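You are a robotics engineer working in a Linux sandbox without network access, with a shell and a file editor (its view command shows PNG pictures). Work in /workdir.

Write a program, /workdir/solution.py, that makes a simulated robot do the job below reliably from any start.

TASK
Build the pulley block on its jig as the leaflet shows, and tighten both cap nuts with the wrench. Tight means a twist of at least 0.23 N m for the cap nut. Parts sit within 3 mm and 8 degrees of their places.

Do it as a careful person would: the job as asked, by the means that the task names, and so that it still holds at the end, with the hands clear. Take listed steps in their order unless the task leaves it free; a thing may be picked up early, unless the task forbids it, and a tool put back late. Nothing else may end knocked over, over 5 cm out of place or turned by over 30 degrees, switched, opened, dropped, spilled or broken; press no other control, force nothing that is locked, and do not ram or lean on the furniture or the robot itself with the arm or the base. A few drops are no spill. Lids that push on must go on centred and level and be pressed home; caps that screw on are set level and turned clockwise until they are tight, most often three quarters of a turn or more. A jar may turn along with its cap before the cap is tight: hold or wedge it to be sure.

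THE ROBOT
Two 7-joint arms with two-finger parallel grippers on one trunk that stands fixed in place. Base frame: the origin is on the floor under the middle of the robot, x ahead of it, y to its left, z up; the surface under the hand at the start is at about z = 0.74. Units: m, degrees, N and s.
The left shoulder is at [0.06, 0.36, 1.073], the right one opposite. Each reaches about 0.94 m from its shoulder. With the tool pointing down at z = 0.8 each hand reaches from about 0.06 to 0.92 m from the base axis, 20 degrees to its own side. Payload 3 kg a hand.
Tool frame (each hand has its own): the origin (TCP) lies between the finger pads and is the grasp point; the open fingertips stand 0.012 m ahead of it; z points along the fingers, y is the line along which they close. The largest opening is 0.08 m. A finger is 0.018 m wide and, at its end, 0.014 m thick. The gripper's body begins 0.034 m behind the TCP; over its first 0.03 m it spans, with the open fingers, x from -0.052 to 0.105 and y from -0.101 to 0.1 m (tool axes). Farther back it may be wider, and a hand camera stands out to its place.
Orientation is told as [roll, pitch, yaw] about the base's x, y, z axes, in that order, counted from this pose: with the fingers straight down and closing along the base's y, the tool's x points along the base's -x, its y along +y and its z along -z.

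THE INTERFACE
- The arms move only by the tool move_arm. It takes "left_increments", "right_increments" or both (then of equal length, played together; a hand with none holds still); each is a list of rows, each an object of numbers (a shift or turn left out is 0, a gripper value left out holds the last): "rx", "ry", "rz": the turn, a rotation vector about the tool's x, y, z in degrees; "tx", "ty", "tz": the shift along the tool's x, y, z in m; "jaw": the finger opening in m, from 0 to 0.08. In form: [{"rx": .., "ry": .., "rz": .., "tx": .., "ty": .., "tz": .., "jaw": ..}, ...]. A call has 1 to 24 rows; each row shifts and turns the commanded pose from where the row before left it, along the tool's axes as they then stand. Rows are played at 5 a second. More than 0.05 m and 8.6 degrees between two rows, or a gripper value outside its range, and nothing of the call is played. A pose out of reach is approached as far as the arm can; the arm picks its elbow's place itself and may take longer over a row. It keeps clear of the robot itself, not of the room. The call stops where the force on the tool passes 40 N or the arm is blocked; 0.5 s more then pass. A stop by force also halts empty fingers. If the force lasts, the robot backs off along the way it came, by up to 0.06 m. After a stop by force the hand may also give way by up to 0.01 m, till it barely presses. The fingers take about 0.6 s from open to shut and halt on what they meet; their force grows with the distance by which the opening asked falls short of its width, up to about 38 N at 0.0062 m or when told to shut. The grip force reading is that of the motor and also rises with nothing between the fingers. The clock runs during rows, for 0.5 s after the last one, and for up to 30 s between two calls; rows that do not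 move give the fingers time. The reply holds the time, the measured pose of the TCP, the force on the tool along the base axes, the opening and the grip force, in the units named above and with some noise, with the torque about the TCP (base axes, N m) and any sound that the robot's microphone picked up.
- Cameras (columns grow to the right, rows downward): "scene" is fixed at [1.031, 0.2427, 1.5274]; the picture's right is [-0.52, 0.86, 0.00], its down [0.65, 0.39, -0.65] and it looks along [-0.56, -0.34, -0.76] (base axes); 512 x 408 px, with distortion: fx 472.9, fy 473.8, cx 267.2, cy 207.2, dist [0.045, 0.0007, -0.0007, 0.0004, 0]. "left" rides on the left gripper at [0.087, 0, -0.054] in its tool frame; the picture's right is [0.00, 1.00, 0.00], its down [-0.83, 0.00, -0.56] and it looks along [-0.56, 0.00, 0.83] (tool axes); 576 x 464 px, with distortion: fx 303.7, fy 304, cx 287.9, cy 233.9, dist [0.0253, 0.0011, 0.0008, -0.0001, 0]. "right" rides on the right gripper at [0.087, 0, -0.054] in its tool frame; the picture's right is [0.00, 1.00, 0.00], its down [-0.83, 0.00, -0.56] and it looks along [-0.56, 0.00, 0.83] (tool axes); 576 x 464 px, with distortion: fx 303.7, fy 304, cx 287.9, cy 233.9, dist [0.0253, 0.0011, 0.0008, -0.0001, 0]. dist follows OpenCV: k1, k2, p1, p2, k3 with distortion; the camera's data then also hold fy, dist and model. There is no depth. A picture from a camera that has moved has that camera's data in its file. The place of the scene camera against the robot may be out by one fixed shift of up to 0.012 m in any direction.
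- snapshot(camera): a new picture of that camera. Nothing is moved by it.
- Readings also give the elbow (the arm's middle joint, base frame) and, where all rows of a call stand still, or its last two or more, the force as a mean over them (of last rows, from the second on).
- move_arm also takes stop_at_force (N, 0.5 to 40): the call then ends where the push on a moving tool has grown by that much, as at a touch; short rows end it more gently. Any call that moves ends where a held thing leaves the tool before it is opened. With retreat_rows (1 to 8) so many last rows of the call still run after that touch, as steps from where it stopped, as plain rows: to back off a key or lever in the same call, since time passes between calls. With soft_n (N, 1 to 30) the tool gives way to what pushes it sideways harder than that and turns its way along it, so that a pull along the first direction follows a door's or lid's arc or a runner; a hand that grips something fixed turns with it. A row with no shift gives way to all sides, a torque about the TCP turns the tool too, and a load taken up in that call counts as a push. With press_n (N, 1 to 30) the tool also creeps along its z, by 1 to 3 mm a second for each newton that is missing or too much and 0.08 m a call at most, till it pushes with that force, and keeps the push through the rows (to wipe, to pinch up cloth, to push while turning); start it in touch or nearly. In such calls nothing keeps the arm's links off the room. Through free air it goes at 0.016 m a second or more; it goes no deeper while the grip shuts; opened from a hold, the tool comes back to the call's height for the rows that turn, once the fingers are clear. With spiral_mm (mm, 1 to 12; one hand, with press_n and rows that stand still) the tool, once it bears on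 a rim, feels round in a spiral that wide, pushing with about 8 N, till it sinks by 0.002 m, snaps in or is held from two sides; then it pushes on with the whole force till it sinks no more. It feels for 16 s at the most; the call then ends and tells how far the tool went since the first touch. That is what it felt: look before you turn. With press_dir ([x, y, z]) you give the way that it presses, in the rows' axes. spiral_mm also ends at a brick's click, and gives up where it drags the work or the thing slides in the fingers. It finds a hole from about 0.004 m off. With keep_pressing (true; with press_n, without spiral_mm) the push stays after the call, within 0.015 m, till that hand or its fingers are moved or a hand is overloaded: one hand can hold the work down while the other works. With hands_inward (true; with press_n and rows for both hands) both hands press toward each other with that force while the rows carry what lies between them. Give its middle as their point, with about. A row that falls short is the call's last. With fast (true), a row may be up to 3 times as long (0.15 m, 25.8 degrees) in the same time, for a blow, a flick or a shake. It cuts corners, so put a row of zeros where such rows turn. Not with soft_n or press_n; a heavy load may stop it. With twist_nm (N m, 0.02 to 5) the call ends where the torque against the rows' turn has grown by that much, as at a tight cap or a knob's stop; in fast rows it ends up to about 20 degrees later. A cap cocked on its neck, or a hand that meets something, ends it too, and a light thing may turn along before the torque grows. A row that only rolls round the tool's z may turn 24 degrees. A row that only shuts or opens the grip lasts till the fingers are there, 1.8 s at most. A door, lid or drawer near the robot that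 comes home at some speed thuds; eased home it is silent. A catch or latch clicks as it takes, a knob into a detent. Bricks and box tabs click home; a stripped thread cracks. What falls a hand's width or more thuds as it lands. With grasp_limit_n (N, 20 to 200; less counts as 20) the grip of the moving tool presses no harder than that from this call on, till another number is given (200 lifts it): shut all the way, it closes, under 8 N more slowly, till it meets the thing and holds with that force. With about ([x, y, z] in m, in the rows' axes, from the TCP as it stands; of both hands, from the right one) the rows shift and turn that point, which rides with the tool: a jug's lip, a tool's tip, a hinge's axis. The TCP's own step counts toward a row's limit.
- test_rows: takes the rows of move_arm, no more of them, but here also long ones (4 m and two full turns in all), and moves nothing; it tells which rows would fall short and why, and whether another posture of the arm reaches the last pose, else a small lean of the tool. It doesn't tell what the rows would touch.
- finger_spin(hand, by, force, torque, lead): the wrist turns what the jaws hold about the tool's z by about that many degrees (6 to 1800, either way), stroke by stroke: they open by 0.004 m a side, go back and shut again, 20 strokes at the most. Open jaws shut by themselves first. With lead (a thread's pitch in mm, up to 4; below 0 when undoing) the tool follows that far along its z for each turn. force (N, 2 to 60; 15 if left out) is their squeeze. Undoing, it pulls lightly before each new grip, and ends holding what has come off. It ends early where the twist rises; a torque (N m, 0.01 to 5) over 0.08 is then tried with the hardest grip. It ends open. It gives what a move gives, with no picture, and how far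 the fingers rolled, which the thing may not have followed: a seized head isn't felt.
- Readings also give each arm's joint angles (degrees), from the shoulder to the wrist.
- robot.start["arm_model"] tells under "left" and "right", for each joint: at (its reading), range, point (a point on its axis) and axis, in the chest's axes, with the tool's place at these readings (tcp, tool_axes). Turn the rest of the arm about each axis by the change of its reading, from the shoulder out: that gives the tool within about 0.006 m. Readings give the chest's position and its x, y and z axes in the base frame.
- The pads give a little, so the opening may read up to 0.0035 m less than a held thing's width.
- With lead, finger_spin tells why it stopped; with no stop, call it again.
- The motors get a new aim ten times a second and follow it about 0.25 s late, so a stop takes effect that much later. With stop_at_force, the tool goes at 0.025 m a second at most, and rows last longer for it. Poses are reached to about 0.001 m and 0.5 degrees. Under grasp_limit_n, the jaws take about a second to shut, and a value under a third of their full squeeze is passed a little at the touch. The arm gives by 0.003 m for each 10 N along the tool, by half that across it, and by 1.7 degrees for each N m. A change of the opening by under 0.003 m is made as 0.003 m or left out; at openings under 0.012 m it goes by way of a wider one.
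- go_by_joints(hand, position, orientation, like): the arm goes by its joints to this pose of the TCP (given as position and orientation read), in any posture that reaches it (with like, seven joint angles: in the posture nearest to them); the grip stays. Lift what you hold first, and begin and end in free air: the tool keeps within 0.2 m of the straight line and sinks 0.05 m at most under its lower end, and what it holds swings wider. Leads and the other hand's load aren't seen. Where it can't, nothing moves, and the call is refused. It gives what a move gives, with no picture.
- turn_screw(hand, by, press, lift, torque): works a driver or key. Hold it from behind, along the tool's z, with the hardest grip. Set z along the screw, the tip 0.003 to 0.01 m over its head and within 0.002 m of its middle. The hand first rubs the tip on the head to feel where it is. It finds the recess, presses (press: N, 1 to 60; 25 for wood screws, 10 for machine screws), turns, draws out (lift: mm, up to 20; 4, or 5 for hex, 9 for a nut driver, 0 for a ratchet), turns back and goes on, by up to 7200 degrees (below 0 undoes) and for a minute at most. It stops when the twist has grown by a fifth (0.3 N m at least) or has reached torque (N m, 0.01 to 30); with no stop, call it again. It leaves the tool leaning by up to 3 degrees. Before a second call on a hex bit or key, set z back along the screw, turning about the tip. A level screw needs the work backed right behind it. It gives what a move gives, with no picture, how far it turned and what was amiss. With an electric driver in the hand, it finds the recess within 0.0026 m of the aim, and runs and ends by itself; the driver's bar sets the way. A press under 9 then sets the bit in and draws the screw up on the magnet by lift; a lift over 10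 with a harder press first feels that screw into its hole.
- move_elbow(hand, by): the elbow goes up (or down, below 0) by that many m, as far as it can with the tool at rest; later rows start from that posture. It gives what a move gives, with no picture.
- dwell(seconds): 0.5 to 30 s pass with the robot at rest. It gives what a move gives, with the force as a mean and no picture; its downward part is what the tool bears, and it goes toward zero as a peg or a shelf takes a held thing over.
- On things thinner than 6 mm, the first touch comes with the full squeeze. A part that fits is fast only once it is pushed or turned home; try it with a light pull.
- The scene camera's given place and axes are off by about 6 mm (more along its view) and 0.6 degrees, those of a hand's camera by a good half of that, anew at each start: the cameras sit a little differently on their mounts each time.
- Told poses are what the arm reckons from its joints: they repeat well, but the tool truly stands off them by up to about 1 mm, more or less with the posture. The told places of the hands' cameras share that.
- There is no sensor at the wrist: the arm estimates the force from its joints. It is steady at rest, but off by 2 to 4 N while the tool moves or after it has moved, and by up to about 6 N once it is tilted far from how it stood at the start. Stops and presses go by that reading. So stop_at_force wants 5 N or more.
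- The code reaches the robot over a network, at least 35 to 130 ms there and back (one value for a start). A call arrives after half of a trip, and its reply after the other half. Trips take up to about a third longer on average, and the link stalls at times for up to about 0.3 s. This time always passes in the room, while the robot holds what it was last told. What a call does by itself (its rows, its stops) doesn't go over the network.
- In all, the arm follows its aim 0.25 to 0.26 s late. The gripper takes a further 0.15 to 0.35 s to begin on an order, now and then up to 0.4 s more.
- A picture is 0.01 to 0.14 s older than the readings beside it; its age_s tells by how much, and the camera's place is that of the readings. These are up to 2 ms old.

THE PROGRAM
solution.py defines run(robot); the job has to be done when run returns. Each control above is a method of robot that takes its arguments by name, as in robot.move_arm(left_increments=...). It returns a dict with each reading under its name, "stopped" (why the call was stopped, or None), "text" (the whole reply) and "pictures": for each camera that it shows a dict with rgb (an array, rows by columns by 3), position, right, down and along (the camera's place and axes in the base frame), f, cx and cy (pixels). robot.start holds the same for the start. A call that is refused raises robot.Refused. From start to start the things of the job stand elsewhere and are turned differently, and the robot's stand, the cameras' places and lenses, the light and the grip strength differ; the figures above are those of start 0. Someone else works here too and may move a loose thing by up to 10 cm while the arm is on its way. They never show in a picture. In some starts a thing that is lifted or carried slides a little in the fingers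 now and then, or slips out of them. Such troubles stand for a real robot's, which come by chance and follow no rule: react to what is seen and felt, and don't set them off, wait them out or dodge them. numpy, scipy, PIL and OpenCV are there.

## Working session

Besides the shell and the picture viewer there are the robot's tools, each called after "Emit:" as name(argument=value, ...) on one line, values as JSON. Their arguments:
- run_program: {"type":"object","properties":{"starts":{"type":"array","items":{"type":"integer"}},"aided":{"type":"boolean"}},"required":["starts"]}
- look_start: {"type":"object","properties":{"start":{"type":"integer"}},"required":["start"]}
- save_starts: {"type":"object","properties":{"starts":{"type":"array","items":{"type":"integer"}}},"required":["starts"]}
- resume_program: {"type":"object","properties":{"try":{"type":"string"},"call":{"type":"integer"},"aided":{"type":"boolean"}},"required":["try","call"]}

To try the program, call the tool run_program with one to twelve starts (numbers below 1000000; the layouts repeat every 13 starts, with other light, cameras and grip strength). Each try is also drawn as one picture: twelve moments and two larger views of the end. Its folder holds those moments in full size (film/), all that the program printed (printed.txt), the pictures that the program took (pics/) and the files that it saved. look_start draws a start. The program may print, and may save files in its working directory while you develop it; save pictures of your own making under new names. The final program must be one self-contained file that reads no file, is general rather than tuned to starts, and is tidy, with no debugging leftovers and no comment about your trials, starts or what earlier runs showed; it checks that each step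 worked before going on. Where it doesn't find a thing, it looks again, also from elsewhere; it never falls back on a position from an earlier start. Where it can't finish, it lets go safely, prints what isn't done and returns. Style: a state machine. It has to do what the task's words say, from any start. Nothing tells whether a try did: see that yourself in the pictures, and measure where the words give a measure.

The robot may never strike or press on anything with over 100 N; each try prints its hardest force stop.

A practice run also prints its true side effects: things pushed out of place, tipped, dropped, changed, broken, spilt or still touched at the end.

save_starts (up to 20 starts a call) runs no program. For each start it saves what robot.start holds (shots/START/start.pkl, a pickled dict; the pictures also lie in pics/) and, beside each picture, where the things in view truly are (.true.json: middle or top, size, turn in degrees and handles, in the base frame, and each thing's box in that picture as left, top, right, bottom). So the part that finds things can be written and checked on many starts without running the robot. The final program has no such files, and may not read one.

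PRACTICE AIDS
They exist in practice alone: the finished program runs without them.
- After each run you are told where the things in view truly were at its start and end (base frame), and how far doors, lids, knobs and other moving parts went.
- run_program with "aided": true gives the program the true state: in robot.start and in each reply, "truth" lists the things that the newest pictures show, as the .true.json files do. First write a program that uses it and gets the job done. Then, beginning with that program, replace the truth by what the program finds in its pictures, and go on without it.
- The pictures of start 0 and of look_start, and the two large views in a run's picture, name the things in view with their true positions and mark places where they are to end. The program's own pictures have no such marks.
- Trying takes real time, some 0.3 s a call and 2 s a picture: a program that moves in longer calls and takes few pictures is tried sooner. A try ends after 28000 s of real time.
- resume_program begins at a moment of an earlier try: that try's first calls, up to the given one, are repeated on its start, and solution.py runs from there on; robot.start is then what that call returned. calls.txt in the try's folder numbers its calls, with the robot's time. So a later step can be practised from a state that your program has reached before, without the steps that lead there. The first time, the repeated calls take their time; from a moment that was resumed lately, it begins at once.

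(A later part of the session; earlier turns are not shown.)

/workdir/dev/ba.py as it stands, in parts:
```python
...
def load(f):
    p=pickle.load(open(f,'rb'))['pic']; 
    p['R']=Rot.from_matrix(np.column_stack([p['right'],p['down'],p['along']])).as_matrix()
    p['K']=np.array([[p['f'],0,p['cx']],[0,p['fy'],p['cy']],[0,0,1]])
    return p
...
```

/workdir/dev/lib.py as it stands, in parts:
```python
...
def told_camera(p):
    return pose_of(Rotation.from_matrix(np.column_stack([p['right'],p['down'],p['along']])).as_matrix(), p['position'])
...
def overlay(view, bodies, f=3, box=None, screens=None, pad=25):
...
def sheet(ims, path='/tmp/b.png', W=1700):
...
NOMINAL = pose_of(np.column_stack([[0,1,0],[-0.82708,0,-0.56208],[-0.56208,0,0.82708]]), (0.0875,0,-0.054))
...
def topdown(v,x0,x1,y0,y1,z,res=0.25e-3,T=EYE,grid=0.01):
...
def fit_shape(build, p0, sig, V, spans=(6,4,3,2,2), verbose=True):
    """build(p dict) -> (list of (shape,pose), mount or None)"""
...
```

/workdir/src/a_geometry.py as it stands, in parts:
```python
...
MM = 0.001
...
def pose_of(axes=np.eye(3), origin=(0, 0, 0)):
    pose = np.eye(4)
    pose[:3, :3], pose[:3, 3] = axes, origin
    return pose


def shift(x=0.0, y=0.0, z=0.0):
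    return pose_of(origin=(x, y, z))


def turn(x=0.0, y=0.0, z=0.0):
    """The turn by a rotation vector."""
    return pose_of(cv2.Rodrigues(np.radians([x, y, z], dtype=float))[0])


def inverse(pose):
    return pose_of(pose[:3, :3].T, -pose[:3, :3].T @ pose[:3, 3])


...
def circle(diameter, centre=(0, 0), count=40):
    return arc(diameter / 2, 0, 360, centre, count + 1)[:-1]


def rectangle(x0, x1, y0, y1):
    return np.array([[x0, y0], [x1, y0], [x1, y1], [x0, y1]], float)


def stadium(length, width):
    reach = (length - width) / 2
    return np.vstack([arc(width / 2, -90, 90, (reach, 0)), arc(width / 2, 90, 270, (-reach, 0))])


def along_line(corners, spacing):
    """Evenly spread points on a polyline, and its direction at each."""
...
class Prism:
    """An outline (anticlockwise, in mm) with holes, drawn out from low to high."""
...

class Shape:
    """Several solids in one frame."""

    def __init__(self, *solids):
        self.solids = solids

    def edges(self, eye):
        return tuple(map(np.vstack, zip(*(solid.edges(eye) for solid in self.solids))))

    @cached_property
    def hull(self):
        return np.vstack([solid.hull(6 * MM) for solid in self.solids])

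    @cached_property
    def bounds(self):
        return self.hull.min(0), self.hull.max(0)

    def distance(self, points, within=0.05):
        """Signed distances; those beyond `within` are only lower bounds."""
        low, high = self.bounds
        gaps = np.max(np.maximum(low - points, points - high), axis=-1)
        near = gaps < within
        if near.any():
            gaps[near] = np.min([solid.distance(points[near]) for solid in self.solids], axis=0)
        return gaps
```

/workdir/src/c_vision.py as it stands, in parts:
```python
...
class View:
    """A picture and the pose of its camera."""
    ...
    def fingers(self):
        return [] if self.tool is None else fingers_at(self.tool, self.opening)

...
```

Emit:
run_program(starts=[0,13,26], aided=true)

```text
start 0: the program ran to its end; ended at 87 s after 60 calls; force stops 0; side effects: none; picture: runs/005_start0/film.png
truly, at the start (base frame, m): long axle sleeve middle [0.744, -0.045, 0.758], turned -119.0 degrees; nylon sheave middle [0.797, -0.117, 0.748], turned 146.0 degrees; short collar middle [0.448, -0.115, 0.746], turned 88.0 degrees; nylon sheave middle [0.747, 0.024, 0.748], turned -42.0 degrees; short collar middle [0.54, -0.184, 0.746], turned -81.0 degrees; divider disc middle [0.451, 0.032, 0.751], turned -180.0 degrees; cheek plate middle [0.34, 0.035, 0.752], turned 180.0 degrees; lifting hook middle [0.577, 0.025, 0.747], turned 79.0 degrees; cap nut middle [0.505, 0.093, 0.748], turned -44.0 degrees; cap nut middle [0.832, -0.033, 0.748], turned 145.0 degrees; leaflet middle [0.606, -0.341, 0.873], turned 175.0 degrees; wrench middle [0.385, -0.19, 0.755], turned -180.0 degrees; ignition lead boot middle [0.565, -0.563, 0.747], turned 180.0 degrees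; ignition lead boot middle [0.625, -0.563, 0.747], turned 180.0 degrees
truly, at the end (base frame, m): long axle sleeve middle [0.744, -0.045, 0.758], turned -119.0 degrees; nylon sheave middle [0.797, -0.117, 0.748], turned 146.0 degrees; short collar middle [0.448, -0.115, 0.746], turned 88.0 degrees; nylon sheave middle [0.747, 0.024, 0.748], turned -42.0 degrees; short collar middle [0.54, -0.184, 0.746], turned -81.0 degrees; divider disc middle [0.451, 0.032, 0.751], turned -180.0 degrees; cheek plate middle [0.34, 0.035, 0.752], turned 180.0 degrees; lifting hook middle [0.577, 0.025, 0.747], turned 79.0 degrees; cap nut middle [0.505, 0.093, 0.748], turned -44.0 degrees; cap nut middle [0.832, -0.033, 0.748], turned 145.0 degrees; leaflet middle [0.606, -0.341, 0.873], turned 175.0 degrees; wrench middle [0.385, -0.19, 0.755], turned -180.0 degrees; red dripper middle [0.92, -0.03, 0.754], turned 180.0 degrees

start 13: the program ran to its end; ended at 87 s after 60 calls; force stops 0; side effects: none; picture: runs/005_start13/film.png
truly, at the start (base frame, m): long axle sleeve middle [0.744, -0.045, 0.758], turned -119.0 degrees; nylon sheave middle [0.797, -0.117, 0.748], turned 146.0 degrees; short collar middle [0.448, -0.115, 0.746], turned 88.0 degrees; nylon sheave middle [0.747, 0.024, 0.748], turned -42.0 degrees; short collar middle [0.54, -0.184, 0.746], turned -81.0 degrees; divider disc middle [0.451, 0.032, 0.751], turned -180.0 degrees; cheek plate middle [0.34, 0.035, 0.752], turned 180.0 degrees; lifting hook middle [0.577, 0.025, 0.747], turned 79.0 degrees; cap nut middle [0.505, 0.093, 0.748], turned -44.0 degrees; cap nut middle [0.832, -0.033, 0.748], turned 145.0 degrees; leaflet middle [0.606, -0.341, 0.873], turned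 175.0 degrees; wrench middle [0.385, -0.19, 0.755], turned -180.0 degrees
truly, at the end (base frame, m): long axle sleeve middle [0.744, -0.045, 0.758], turned -119.0 degrees; nylon sheave middle [0.797, -0.117, 0.748], turned 146.0 degrees; short collar middle [0.448, -0.115, 0.746], turned 88.0 degrees; nylon sheave middle [0.747, 0.024, 0.748], turned -42.0 degrees; short collar middle [0.54, -0.184, 0.746], turned -81.0 degrees; divider disc middle [0.451, 0.032, 0.751], turned -180.0 degrees; cheek plate middle [0.34, 0.035, 0.752], turned 180.0 degrees; lifting hook middle [0.577, 0.025, 0.747], turned 79.0 degrees; cap nut middle [0.505, 0.093, 0.748], turned -44.0 degrees; cap nut middle [0.832, -0.033, 0.748], turned 145.0 degrees; leaflet middle [0.606, -0.341, 0.873], turned 175.0 degrees; wrench middle [0.385, -0.19, 0.755], turned -180.0 degrees; red dripper middle [0.92, -0.03, 0.754], turned 180.0 degrees

start 26: the program ran to its end; ended at 86 s after 60 calls; force stops 0; side effects: none; picture: runs/005_start26/film.png
truly, at the start (base frame, m): long axle sleeve middle [0.744, -0.045, 0.758], turned -119.0 degrees; nylon sheave middle [0.797, -0.117, 0.748], turned 146.0 degrees; short collar middle [0.448, -0.115, 0.746], turned 88.0 degrees; nylon sheave middle [0.747, 0.024, 0.748], turned -42.0 degrees; short collar middle [0.54, -0.184, 0.746], turned -81.0 degrees; divider disc middle [0.451, 0.032, 0.751], turned -180.0 degrees; cheek plate middle [0.34, 0.035, 0.752], turned 180.0 degrees; lifting hook middle [0.577, 0.025, 0.747], turned 79.0 degrees; cap nut middle [0.505, 0.093, 0.748], turned -44.0 degrees; cap nut middle [0.832, -0.033, 0.748], turned 145.0 degrees; leaflet middle [0.606, -0.341, 0.873], turned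 175.0 degrees; wrench middle [0.385, -0.19, 0.755], turned -180.0 degrees
truly, at the end (base frame, m): long axle sleeve middle [0.744, -0.045, 0.758], turned -119.0 degrees; nylon sheave middle [0.797, -0.117, 0.748], turned 146.0 degrees; short collar middle [0.448, -0.115, 0.746], turned 88.0 degrees; nylon sheave middle [0.747, 0.024, 0.748], turned -42.0 degrees; short collar middle [0.54, -0.184, 0.746], turned -81.0 degrees; divider disc middle [0.451, 0.032, 0.751], turned -180.0 degrees; cheek plate middle [0.34, 0.035, 0.752], turned 180.0 degrees; lifting hook middle [0.577, 0.025, 0.747], turned 79.0 degrees; cap nut middle [0.505, 0.093, 0.748], turned -44.0 degrees; cap nut middle [0.832, -0.033, 0.748], turned 145.0 degrees; leaflet middle [0.606, -0.341, 0.873], turned 175.0 degrees; wrench middle [0.385, -0.19, 0.755], turned -180.0 degrees; red dripper middle [0.92, -0.03, 0.754], turned 180.0 degrees
```

```bash
cd /workdir; cat runs/005_*/log.txt; python3 - <<'EOF'
s=open('/workdir/src/a_geometry.py').read()
s=s.replace('''class Shape:
''','''class Lines:
    """Edges that show on a surface (polylines, mm); they have no bulk."""

    def __init__(self, *lines, spacing=1.0):
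        parts = [along_line(np.asarray(line, float) * MM, spacing * MM) for line in lines]
        self.points, self.ways = map(np.vstack, zip(*parts))

    def edges(self, eye):
        return self.points, self.ways

    def distance(self, points):
        return np.full(points.shape[:-1], np.inf)

    def hull(self, spacing):
        return self.points[:1]


class Shape:
''')
open('/workdir/src/a_geometry.py','w').write(s)
EOF
cat >> dev/lib.py <<'EOF'
def load_view(f,mount=NOMINAL):
    d=pickle.load(open(f,'rb')); p=d['pic']; h=d['hand']
    tool=pose_of(told_camera(p)[:3,:3]@NOMINAL[:3,:3].T, d['rd'][h+'_position'])
    return View(p,tool@mount,tool,d['rd'][h+'_width'])
EOF
cat > dev/m6.py <<'EOF'
exec(open('/workdir/dev/lib.py').read())
JIG=Shape(Prism(rectangle(-84,84,-44,44),0,8.2,shows='top',spacing=4),
      Prism(stadium(129.7,58),19.5,23.5,shows='top',spacing=3),
      *[Prism(rectangle(k*36-22,k*36+22,-43.6,-32.4),0,8.5,shows='top',spacing=3) for k in (-1,1)],
      *[Prism(circle(9.8,(k*36,0)),23.5,78,shows='sides',spacing=2) for k in (-1,1)],
      *[Prism(circle(7.9,(k*36,0)),78,79.1,shows='top',spacing=1) for k in (-1,1)])
ims=[]; R=[]
for run in ('005_start0','005_start13','005_start26'):
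  for h in ('left','right'):
    V=[load_view(f) for f in sorted(glob.glob(f'runs/{run}/{h}*.pkl'))]
    M=lambda x: shift(*x[:3])@NOMINAL@turn(*x[3:6])
    J=lambda x: shift(0.6395+x[6],-0.13+x[7],0.74)@turn(z=180+x[8])
    best=None
    for a in (-0.008,0,0.008):
      for b in (-0.005,0,0.005):
        x0=np.r_[NOMINAL[:3,2]*a+[0,b,0],np.zeros(6)]
        x,sh=fit(lambda x:[(v,v.tool@M(x+x0),JIG,J(x+x0),v.fingers()) for v in V],[.008]*3+[.5]*3+[.001,.001,.3],spans=(12,8,6,4,3,2,2))
        if best is None or sh>best[0]: best=(sh,x+x0)
        if sh>0.7: break
      if sh>0.7: break
    sh,x=best; print(run,h,'%.2f'%sh,x[:3]*1000,x[3:6],x[6:8]*1000,x[8])
    for v in V: v.camera=v.tool@M(x)
    def build(p):
        return [(Shape(Lines([[p['x1'],k*p['y1'],-4],[p['x1'],k*p['y1'],7]],[[p['x2'],k*1,p['z2']],[p['x2'],k*8.5,p['z2']]],[[-6,k*p['y3'],p['z3']],[6,k*p['y3'],p['z3']]],[[p['x4'],k*1,p['z4']],[p['x4'],k*7,p['z4']]],[[p['x5'],k*p['y5'],-3],[p['x5'],k*p['y5'],7]],spacing=0.5)),(lambda v,k=k: v.tool@shift(y=k*v.opening/2))) for k in (1,-1)],None
    p=fit_shape(build,dict(x1=9,y1=9.6,x2=9,z2=9.6,y3=8.3,z3=-5.4,x4=-9,z4=-5.4,x5=9,y5=14.6),{'*':2},[v for v in V if v.opening>0.01],spans=(6,4,3,2,2)); R.append(list(p.values()))
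    v=V[2]; ims.append(overlay(v,[(s,f(v)) for s,f in build(p)[0]],2,screens=[],pad=10))
print(np.mean(R,0),np.std(R,0))
sheet(ims)
EOF
python3 dev/m6.py
```

```text
left table [0.6393, -0.0595, 0.7523] [-0.4, -0.9, -0.2] True
left stud [0.6044, -0.1295, 0.8316] [-2.1, -1.0, 1.5] True
right table [0.6399, -0.0594, 0.7524] [-0.5, -0.1, 1.2] True
right stud [0.6031, -0.1298, 0.8318] [-0.2, 0.5, 1.6] True
left table [0.6393, -0.0596, 0.7526] [1.2, 0.4, 0.4] True
left stud [0.605, -0.131, 0.8318] [-0.1, 0.0, -0.2] True
right table [0.6378, -0.0593, 0.7512] [0.7, -0.7, -1.1] True
right stud [0.6036, -0.1305, 0.8307] [-0.7, 0.3, -1.0] True
left table [0.6399, -0.0592, 0.752] [1.5, -1.0, 2.2] True
left stud [0.6034, -0.1308, 0.8312] [1.2, -0.6, 1.0] True
right table [0.6399, -0.0598, 0.7522] [-1.3, 1.9, 1.9] True
right stud [0.6037, -0.1302, 0.8319] [-1.0, 1.3, 1.1] True
005_start0 left 0.82 [-7.1962 -2.9995  5.3789] [-0.2417 -0.0176 -0.1025] [-0.0585 -0.2202] 0.0743753706606822
{'x1': 8.34, 'y1': 9.83, 'x2': 9.14, 'z2': 9.78, 'y3': 8.34, 'z3': -5.34, 'x4': -8.83, 'z4': -5.05, 'x5': 8.45, 'y5': 14.7} share 0.77 rms 0.26
005_start0 right 0.81 [ 0.6059  0.0804 -0.4558] [-0.0228 -0.1617 -0.2449] [ 0.9038 -0.0408] 0.2328770823685551
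{'x1': 9.3, 'y1': 9.41, 'x2': 9.08, 'z2': 9.7, 'y3': 8.23, 'z3': -5.28, 'x4': -8.84, 'z4': -5.1, 'x5': 9.32, 'y5': 14.11} share 0.70 rms 0.30
005_start13 left 0.79 [0.5078 0.8424 3.9273] [-0.3568 -0.034   0.0105] [ 0.6678 -0.0707] -0.022513110679395733
{'x1': 7.89, 'y1': 9.9, 'x2': 9.23, 'z2': 9.9, 'y3': 8.59, 'z3': -4.53, 'x4': -8.74, 'z4': -4.85, 'x5': 8.65, 'y5': 14.54} share 0.69 rms 0.28
005_start13 right 0.77 [-2.5277  1.5904  7.1343] [0.1829 0.0805 0.0141] [-0.6261  0.3653] 0.11651945207710605
{'x1': 8.75, 'y1': 10.13, 'x2': 8.65, 'z2': 9.12, 'y3': 6.94, 'z3': -6.93, 'x4': -9.17, 'z4': -5.79, 'x5': 8.17, 'y5': 15.43} share 0.56 rms 0.21
005_start26 left 0.82 [-4.5633  0.1533 -1.2313] [-0.2618 -0.0091 -0.3405] [-0.3103 -0.191 ] 0.10986466341643325
{'x1': 8.78, 'y1': 9.52, 'x2': 8.85, 'z2': 9.43, 'y3': 8.1, 'z3': -5.89, 'x4': -8.99, 'z4': -5.39, 'x5': 8.45, 'y5': 14.57} share 0.85 rms 0.23
005_start26 right 0.82 [-0.5647  4.381  -3.5376] [-0.0185  0.2064  0.0599] [ 0.274  -0.3181] 0.005454012885423144
{'x1': 8.62, 'y1': 9.48, 'x2': 9.05, 'z2': 9.65, 'y3': 8.14, 'z3': -5.37, 'x4': -8.84, 'z4': -5.11, 'x5': 8.76, 'y5': 14.25} share 0.87 rms 0.17
[ 8.6132  9.7115  9.0009  9.597   8.0567 -5.557  -8.9037 -5.2141  8.6333 14.6021] [0.4302 0.2601 0.1939 0.2552 0.5243 0.7334 0.1399 0.3032 0.3566 0.4217]
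```

View /tmp/b.png

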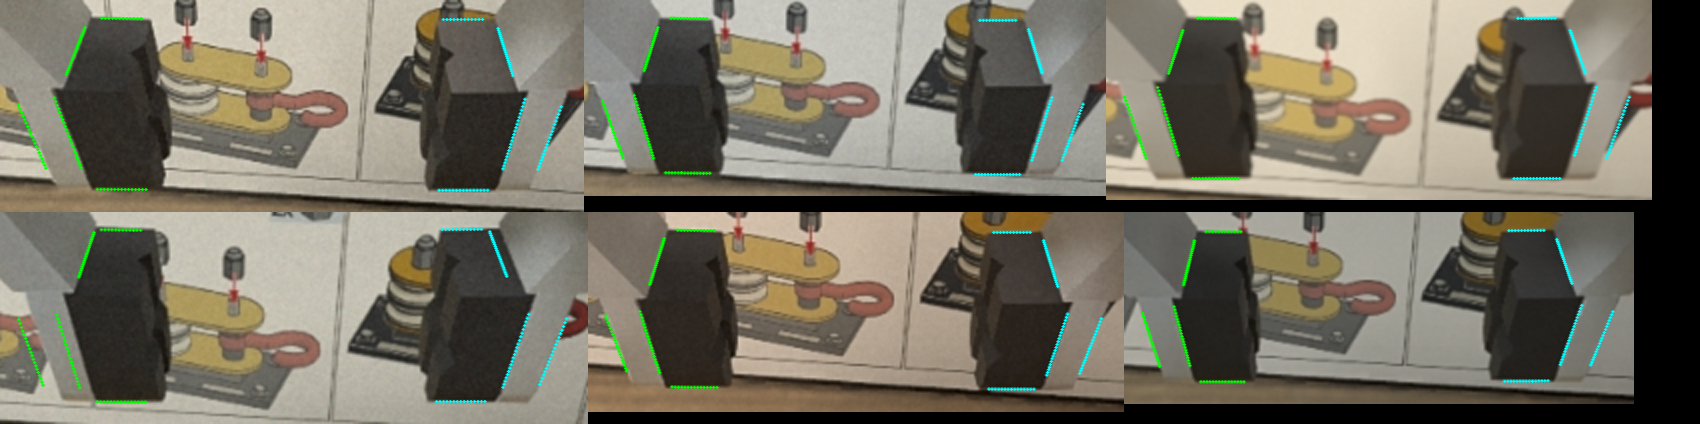

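```bash
cd /workdir; cat > dev/m7.py <<'EOF'
exec(open('/workdir/dev/lib.py').read())
mount=shift(-0.0072,-0.003,0.0054)@NOMINAL@turn(-0.24,-0.02,-0.1)
def V(n):
    p=pickle.load(open(f'runs/003_start0/{n}.pkl','rb'))['pic']; tool=told_camera(p)@inverse(NOMINAL)
    return View(p,tool@mount,tool,0.08)
T=lambda p,yaw: shift(*p)@turn(z=yaw)@pose_of(np.diag([-1.,1,-1]))
XZ=pose_of(np.array([[1,0,0],[0,0,1],[0,-1,0]])); YZ=pose_of(np.array([[0,0,1],[1,0,0],[0,-1,0]]))
ims=[topdown(V('hand0'),-0.07,0.13,-0.02,0.13,0.012,res=0.4e-3,T=T([0.5006,-0.0502,1.1197],0)@XZ),
topdown(V('hand0'),-0.05,0.05,-0.02,0.13,0.09,res=0.4e-3,T=T([0.5006,-0.0502,1.1197],0)@XZ),
topdown(V('hand5'),-0.12,0.12,-0.02,0.13,0.01,res=0.4e-3,T=T([0.4999,-0.0497,1.1197],-90)@YZ)]
sheet(ims,W=1360)
EOF
python3 dev/m7.py
```

```text
(no output)
```

View /tmp/b.png

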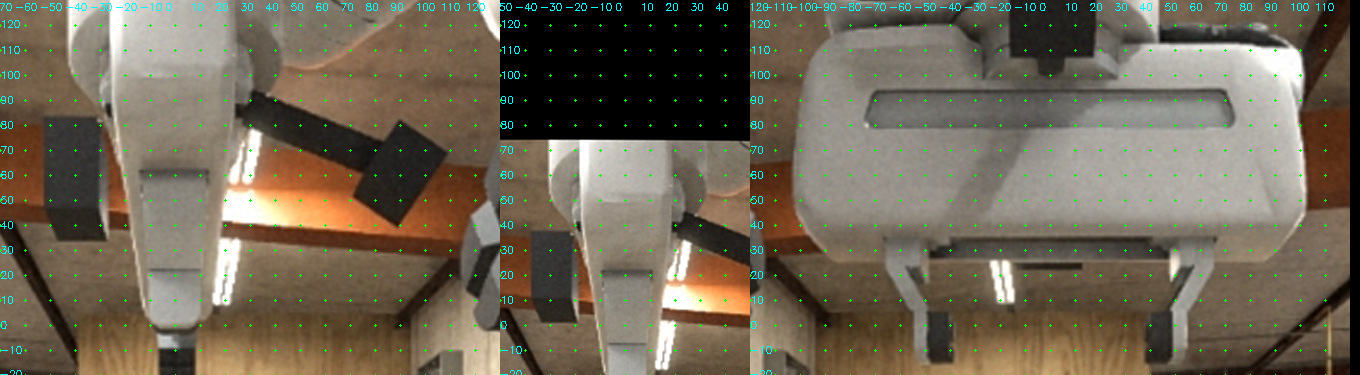

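```bash
cd /workdir; ls; ls src dev runs; cat src/a_geometry.py
```

```text
dev
pics
runs
shots
solution.py
src
start0
dev:
ba.py
base.py
e1.py
e2.py
e3.py
e4.py
lib.py
m0.py
m1.py
m2.py
m3.py
m4.py
m5.py
m6.py
m7.py

runs:
002_start0
003_start0
004_start0
005_start0
005_start13
005_start26

src:
a_geometry.py
b_shapes.py
c_vision.py
import itertools
from functools import cached_property

import cv2
import numpy as np
from scipy import ndimage
from scipy.spatial.transform import Rotation

MM = 0.001
EYE = np.eye(4)
UP = np.array([0.0, 0.0, 1.0])


# ---------------------------------------------------------------------------
# Poses (4 x 4 matrices; metres and degrees)
# ---------------------------------------------------------------------------

def pose_of(axes=np.eye(3), origin=(0, 0, 0)):
    pose = np.eye(4)
    pose[:3, :3], pose[:3, 3] = axes, origin
    return pose


def shift(x=0.0, y=0.0, z=0.0):
    return pose_of(origin=(x, y, z))


def turn(x=0.0, y=0.0, z=0.0):
    """The turn by a rotation vector."""
    return pose_of(cv2.Rodrigues(np.radians([x, y, z], dtype=float))[0])


def inverse(pose):
    return pose_of(pose[:3, :3].T, -pose[:3, :3].T @ pose[:3, 3])


def apply(pose, points):
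    return np.asarray(points) @ pose[:3, :3].T + pose[:3, 3]


def nudged(pose, step):
    """The pose shifted by step[:3] and turned by step[3:], in its own axes."""
    return pose @ shift(*step[:3]) @ turn(*step[3:6])


def step_between(first, second):
    """The step with which nudged() leads from the first pose to the second."""
    change = inverse(first) @ second
    return np.r_[change[:3, 3], Rotation.from_matrix(change[:3, :3]).as_rotvec(degrees=True)]


def unit(vectors):
    return vectors / (np.linalg.norm(vectors, axis=-1, keepdims=True) + 1e-12)


def wrap(angle, period=360.0):
    return (angle + period / 2) % period - period / 2


def heading(vector):
    return float(np.degrees(np.arctan2(vector[1], vector[0])))


def tilt_of(pose):
    """The angle between the pose's z axis and the vertical."""
    return float(np.degrees(np.arccos(np.clip(pose[2, 2], -1, 1))))


def apart(first, second):
    """The level distance between two poses."""
    return float(np.linalg.norm(first[:2, 3] - second[:2, 3]))


# ---------------------------------------------------------------------------
# Solids: each tells its edges as seen from a point, and the distance to it
# ---------------------------------------------------------------------------

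def arc(radius, start, end, centre=(0, 0), count=24):
    angles = np.radians(np.linspace(start, end, count))
    return np.c_[np.cos(angles), np.sin(angles)] * radius + centre


def circle(diameter, centre=(0, 0), count=40):
    return arc(diameter / 2, 0, 360, centre, count + 1)[:-1]


def rectangle(x0, x1, y0, y1):
    return np.array([[x0, y0], [x1, y0], [x1, y1], [x0, y1]], float)


def stadium(length, width):
    reach = (length - width) / 2
    return np.vstack([arc(width / 2, -90, 90, (reach, 0)), arc(width / 2, 90, 270, (-reach, 0))])


def along_line(corners, spacing):
    """Evenly spread points on a polyline, and its direction at each."""
    sides = np.diff(corners, axis=0)
    ends = np.cumsum(np.linalg.norm(sides, axis=1))
    count = max(int(ends[-1] / spacing), 1)
    at = (np.arange(count) + 0.5) * ends[-1] / count
    index = np.searchsorted(ends, at)
    ways = unit(sides[index])
    return corners[index + 1] - ways * (ends[index] - at)[:, None], ways


class Prism:
    """An outline (anticlockwise, in mm) with holes, drawn out from low to high."""

    def __init__(self, outline, low, high, holes=(), shows="top bottom sides", spacing=2.0):
        self.loops = [np.asarray(loop, float) * MM for loop in (outline, *holes)]
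        self.low, self.high = low * MM, high * MM
        self.shows, self.spacing = shows, spacing * MM

    @cached_property
    def rims(self):
        points, ways = [np.zeros((0, 3))], [np.zeros((0, 3))]
        for name, z in (("top", self.high), ("bottom", self.low)):
            for loop in self.loops if name in self.shows else ():
                flat, way = along_line(np.vstack([loop, loop[:1]]), self.spacing)
                points.append(np.c_[flat, np.full(len(flat), z)])
                ways.append(np.c_[way, np.zeros(len(flat))])
        return np.vstack(points), np.vstack(ways)

    def edges(self, eye):
        points, ways = self.rims
        if "sides" not in self.shows:
            return points, ways
        loop = self.loops[0]
        sides = unit(np.roll(loop, -1, 0) - loop)
        facing = np.sum(sides[:, ::-1] * [1, -1] * (eye[:2] - loop), axis=1) > 0
        sharp = np.sum(sides * np.roll(sides, 1, 0), axis=1) < 0.7
        feet = loop[(facing != np.roll(facing, 1)) | (sharp & facing)]
        heights = along_line(np.array([[self.low], [self.high]]), self.spacing)[0]
        upright = np.c_[np.repeat(feet, len(heights), 0), np.tile(heights, (len(feet), 1))]
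        return np.vstack([points, upright]), np.vstack([ways, np.tile(UP, (len(upright), 1))])

    @cached_property
    def field(self):
        """The signed distance to the outline on a grid: corner, cell and values."""
        corner = self.loops[0].min(0) - 0.02
        extent = self.loops[0].max(0) + 0.02 - corner
        cell = max(0.2 * MM, extent.max() / 700)
        mask = np.zeros((extent[::-1] / cell).astype(int) + 1, np.uint8)
        cv2.fillPoly(mask, [np.round((loop - corner) / cell * 16).astype(np.int32)
                            for loop in self.loops], 1, shift=4)
        outside, inside = (cv2.distanceTransform(m, cv2.DIST_L2, 5) for m in (1 - mask, mask))
        return corner, cell, (outside - inside + mask) * cell

    def distance(self, points):
        corner, cell, values = self.field
        at = (points[..., :2] - corner) / cell
        index = np.clip(np.rint(at), 0, np.array(values.shape[::-1]) - 1).astype(int)
        level = values[index[..., 1], index[..., 0]]
        level = level + np.maximum(np.linalg.norm(at - index, axis=-1) - 1, 0) * cell
        upright = np.maximum(self.low - points[..., 2], points[..., 2] - self.high)
        return np.where((level > 0) & (upright > 0), np.hypot(level, upright),
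                        np.maximum(level, upright))

    def hull(self, spacing):
        """Points spread over the outer walls."""
        loop = self.loops[0]
        flat = along_line(np.vstack([loop, loop[:1]]), spacing)[0]
        if len(loop) < 10:
            flat = np.vstack([flat, loop])
        heights = np.linspace(self.low, self.high, int((self.high - self.low) / spacing) + 2)
        return np.vstack([np.c_[flat, np.full(len(flat), z)] for z in heights])


class Tube:
    """A round bar bent along a level line (mm)."""

    def __init__(self, line, height, diameter):
        self.line = np.c_[line, np.full(len(line), height)] * MM
        self.radius = diameter / 2 * MM
        self.points, self.ways = along_line(self.line, 2 * MM)

    def edges(self, eye):
        out = unit(np.cross(self.ways, self.points - eye)) * self.radius
        return np.vstack([self.points + out, self.points - out]), np.vstack([self.ways] * 2)

    def distance(self, points):
        squares = (np.sum(points ** 2, -1)[..., None] - 2 * points @ self.points.T
                   + np.sum(self.points ** 2, -1))
        return np.sqrt(np.maximum(squares.min(-1), 0)) - self.radius

    def hull(self, spacing):
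        points, ways = along_line(self.line, spacing)
        out = np.cross(ways, UP)
        return np.vstack([points + way * self.radius for way in (out, -out, UP, -UP)])


class Lines:
    """Edges that show on a surface (polylines, mm); they have no bulk."""

    def __init__(self, *lines, spacing=1.0):
        parts = [along_line(np.asarray(line, float) * MM, spacing * MM) for line in lines]
        self.points, self.ways = map(np.vstack, zip(*parts))

    def edges(self, eye):
        return self.points, self.ways

    def distance(self, points):
        return np.full(points.shape[:-1], np.inf)

    def hull(self, spacing):
        return self.points[:1]


class Shape:
    """Several solids in one frame."""

    def __init__(self, *solids):
        self.solids = solids

    def edges(self, eye):
        return tuple(map(np.vstack, zip(*(solid.edges(eye) for solid in self.solids))))

    @cached_property
    def hull(self):
        return np.vstack([solid.hull(6 * MM) for solid in self.solids])

    @cached_property
    def bounds(self):
        return self.hull.min(0), self.hull.max(0)

    def distance(self, points, within=0.05):
        """Signed distances; those beyond `within` are only lower bounds."""
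        low, high = self.bounds
        gaps = np.max(np.maximum(low - points, points - high), axis=-1)
        near = gaps < within
        if near.any():
            gaps[near] = np.min([solid.distance(points[near]) for solid in self.solids], axis=0)
        return gaps
```

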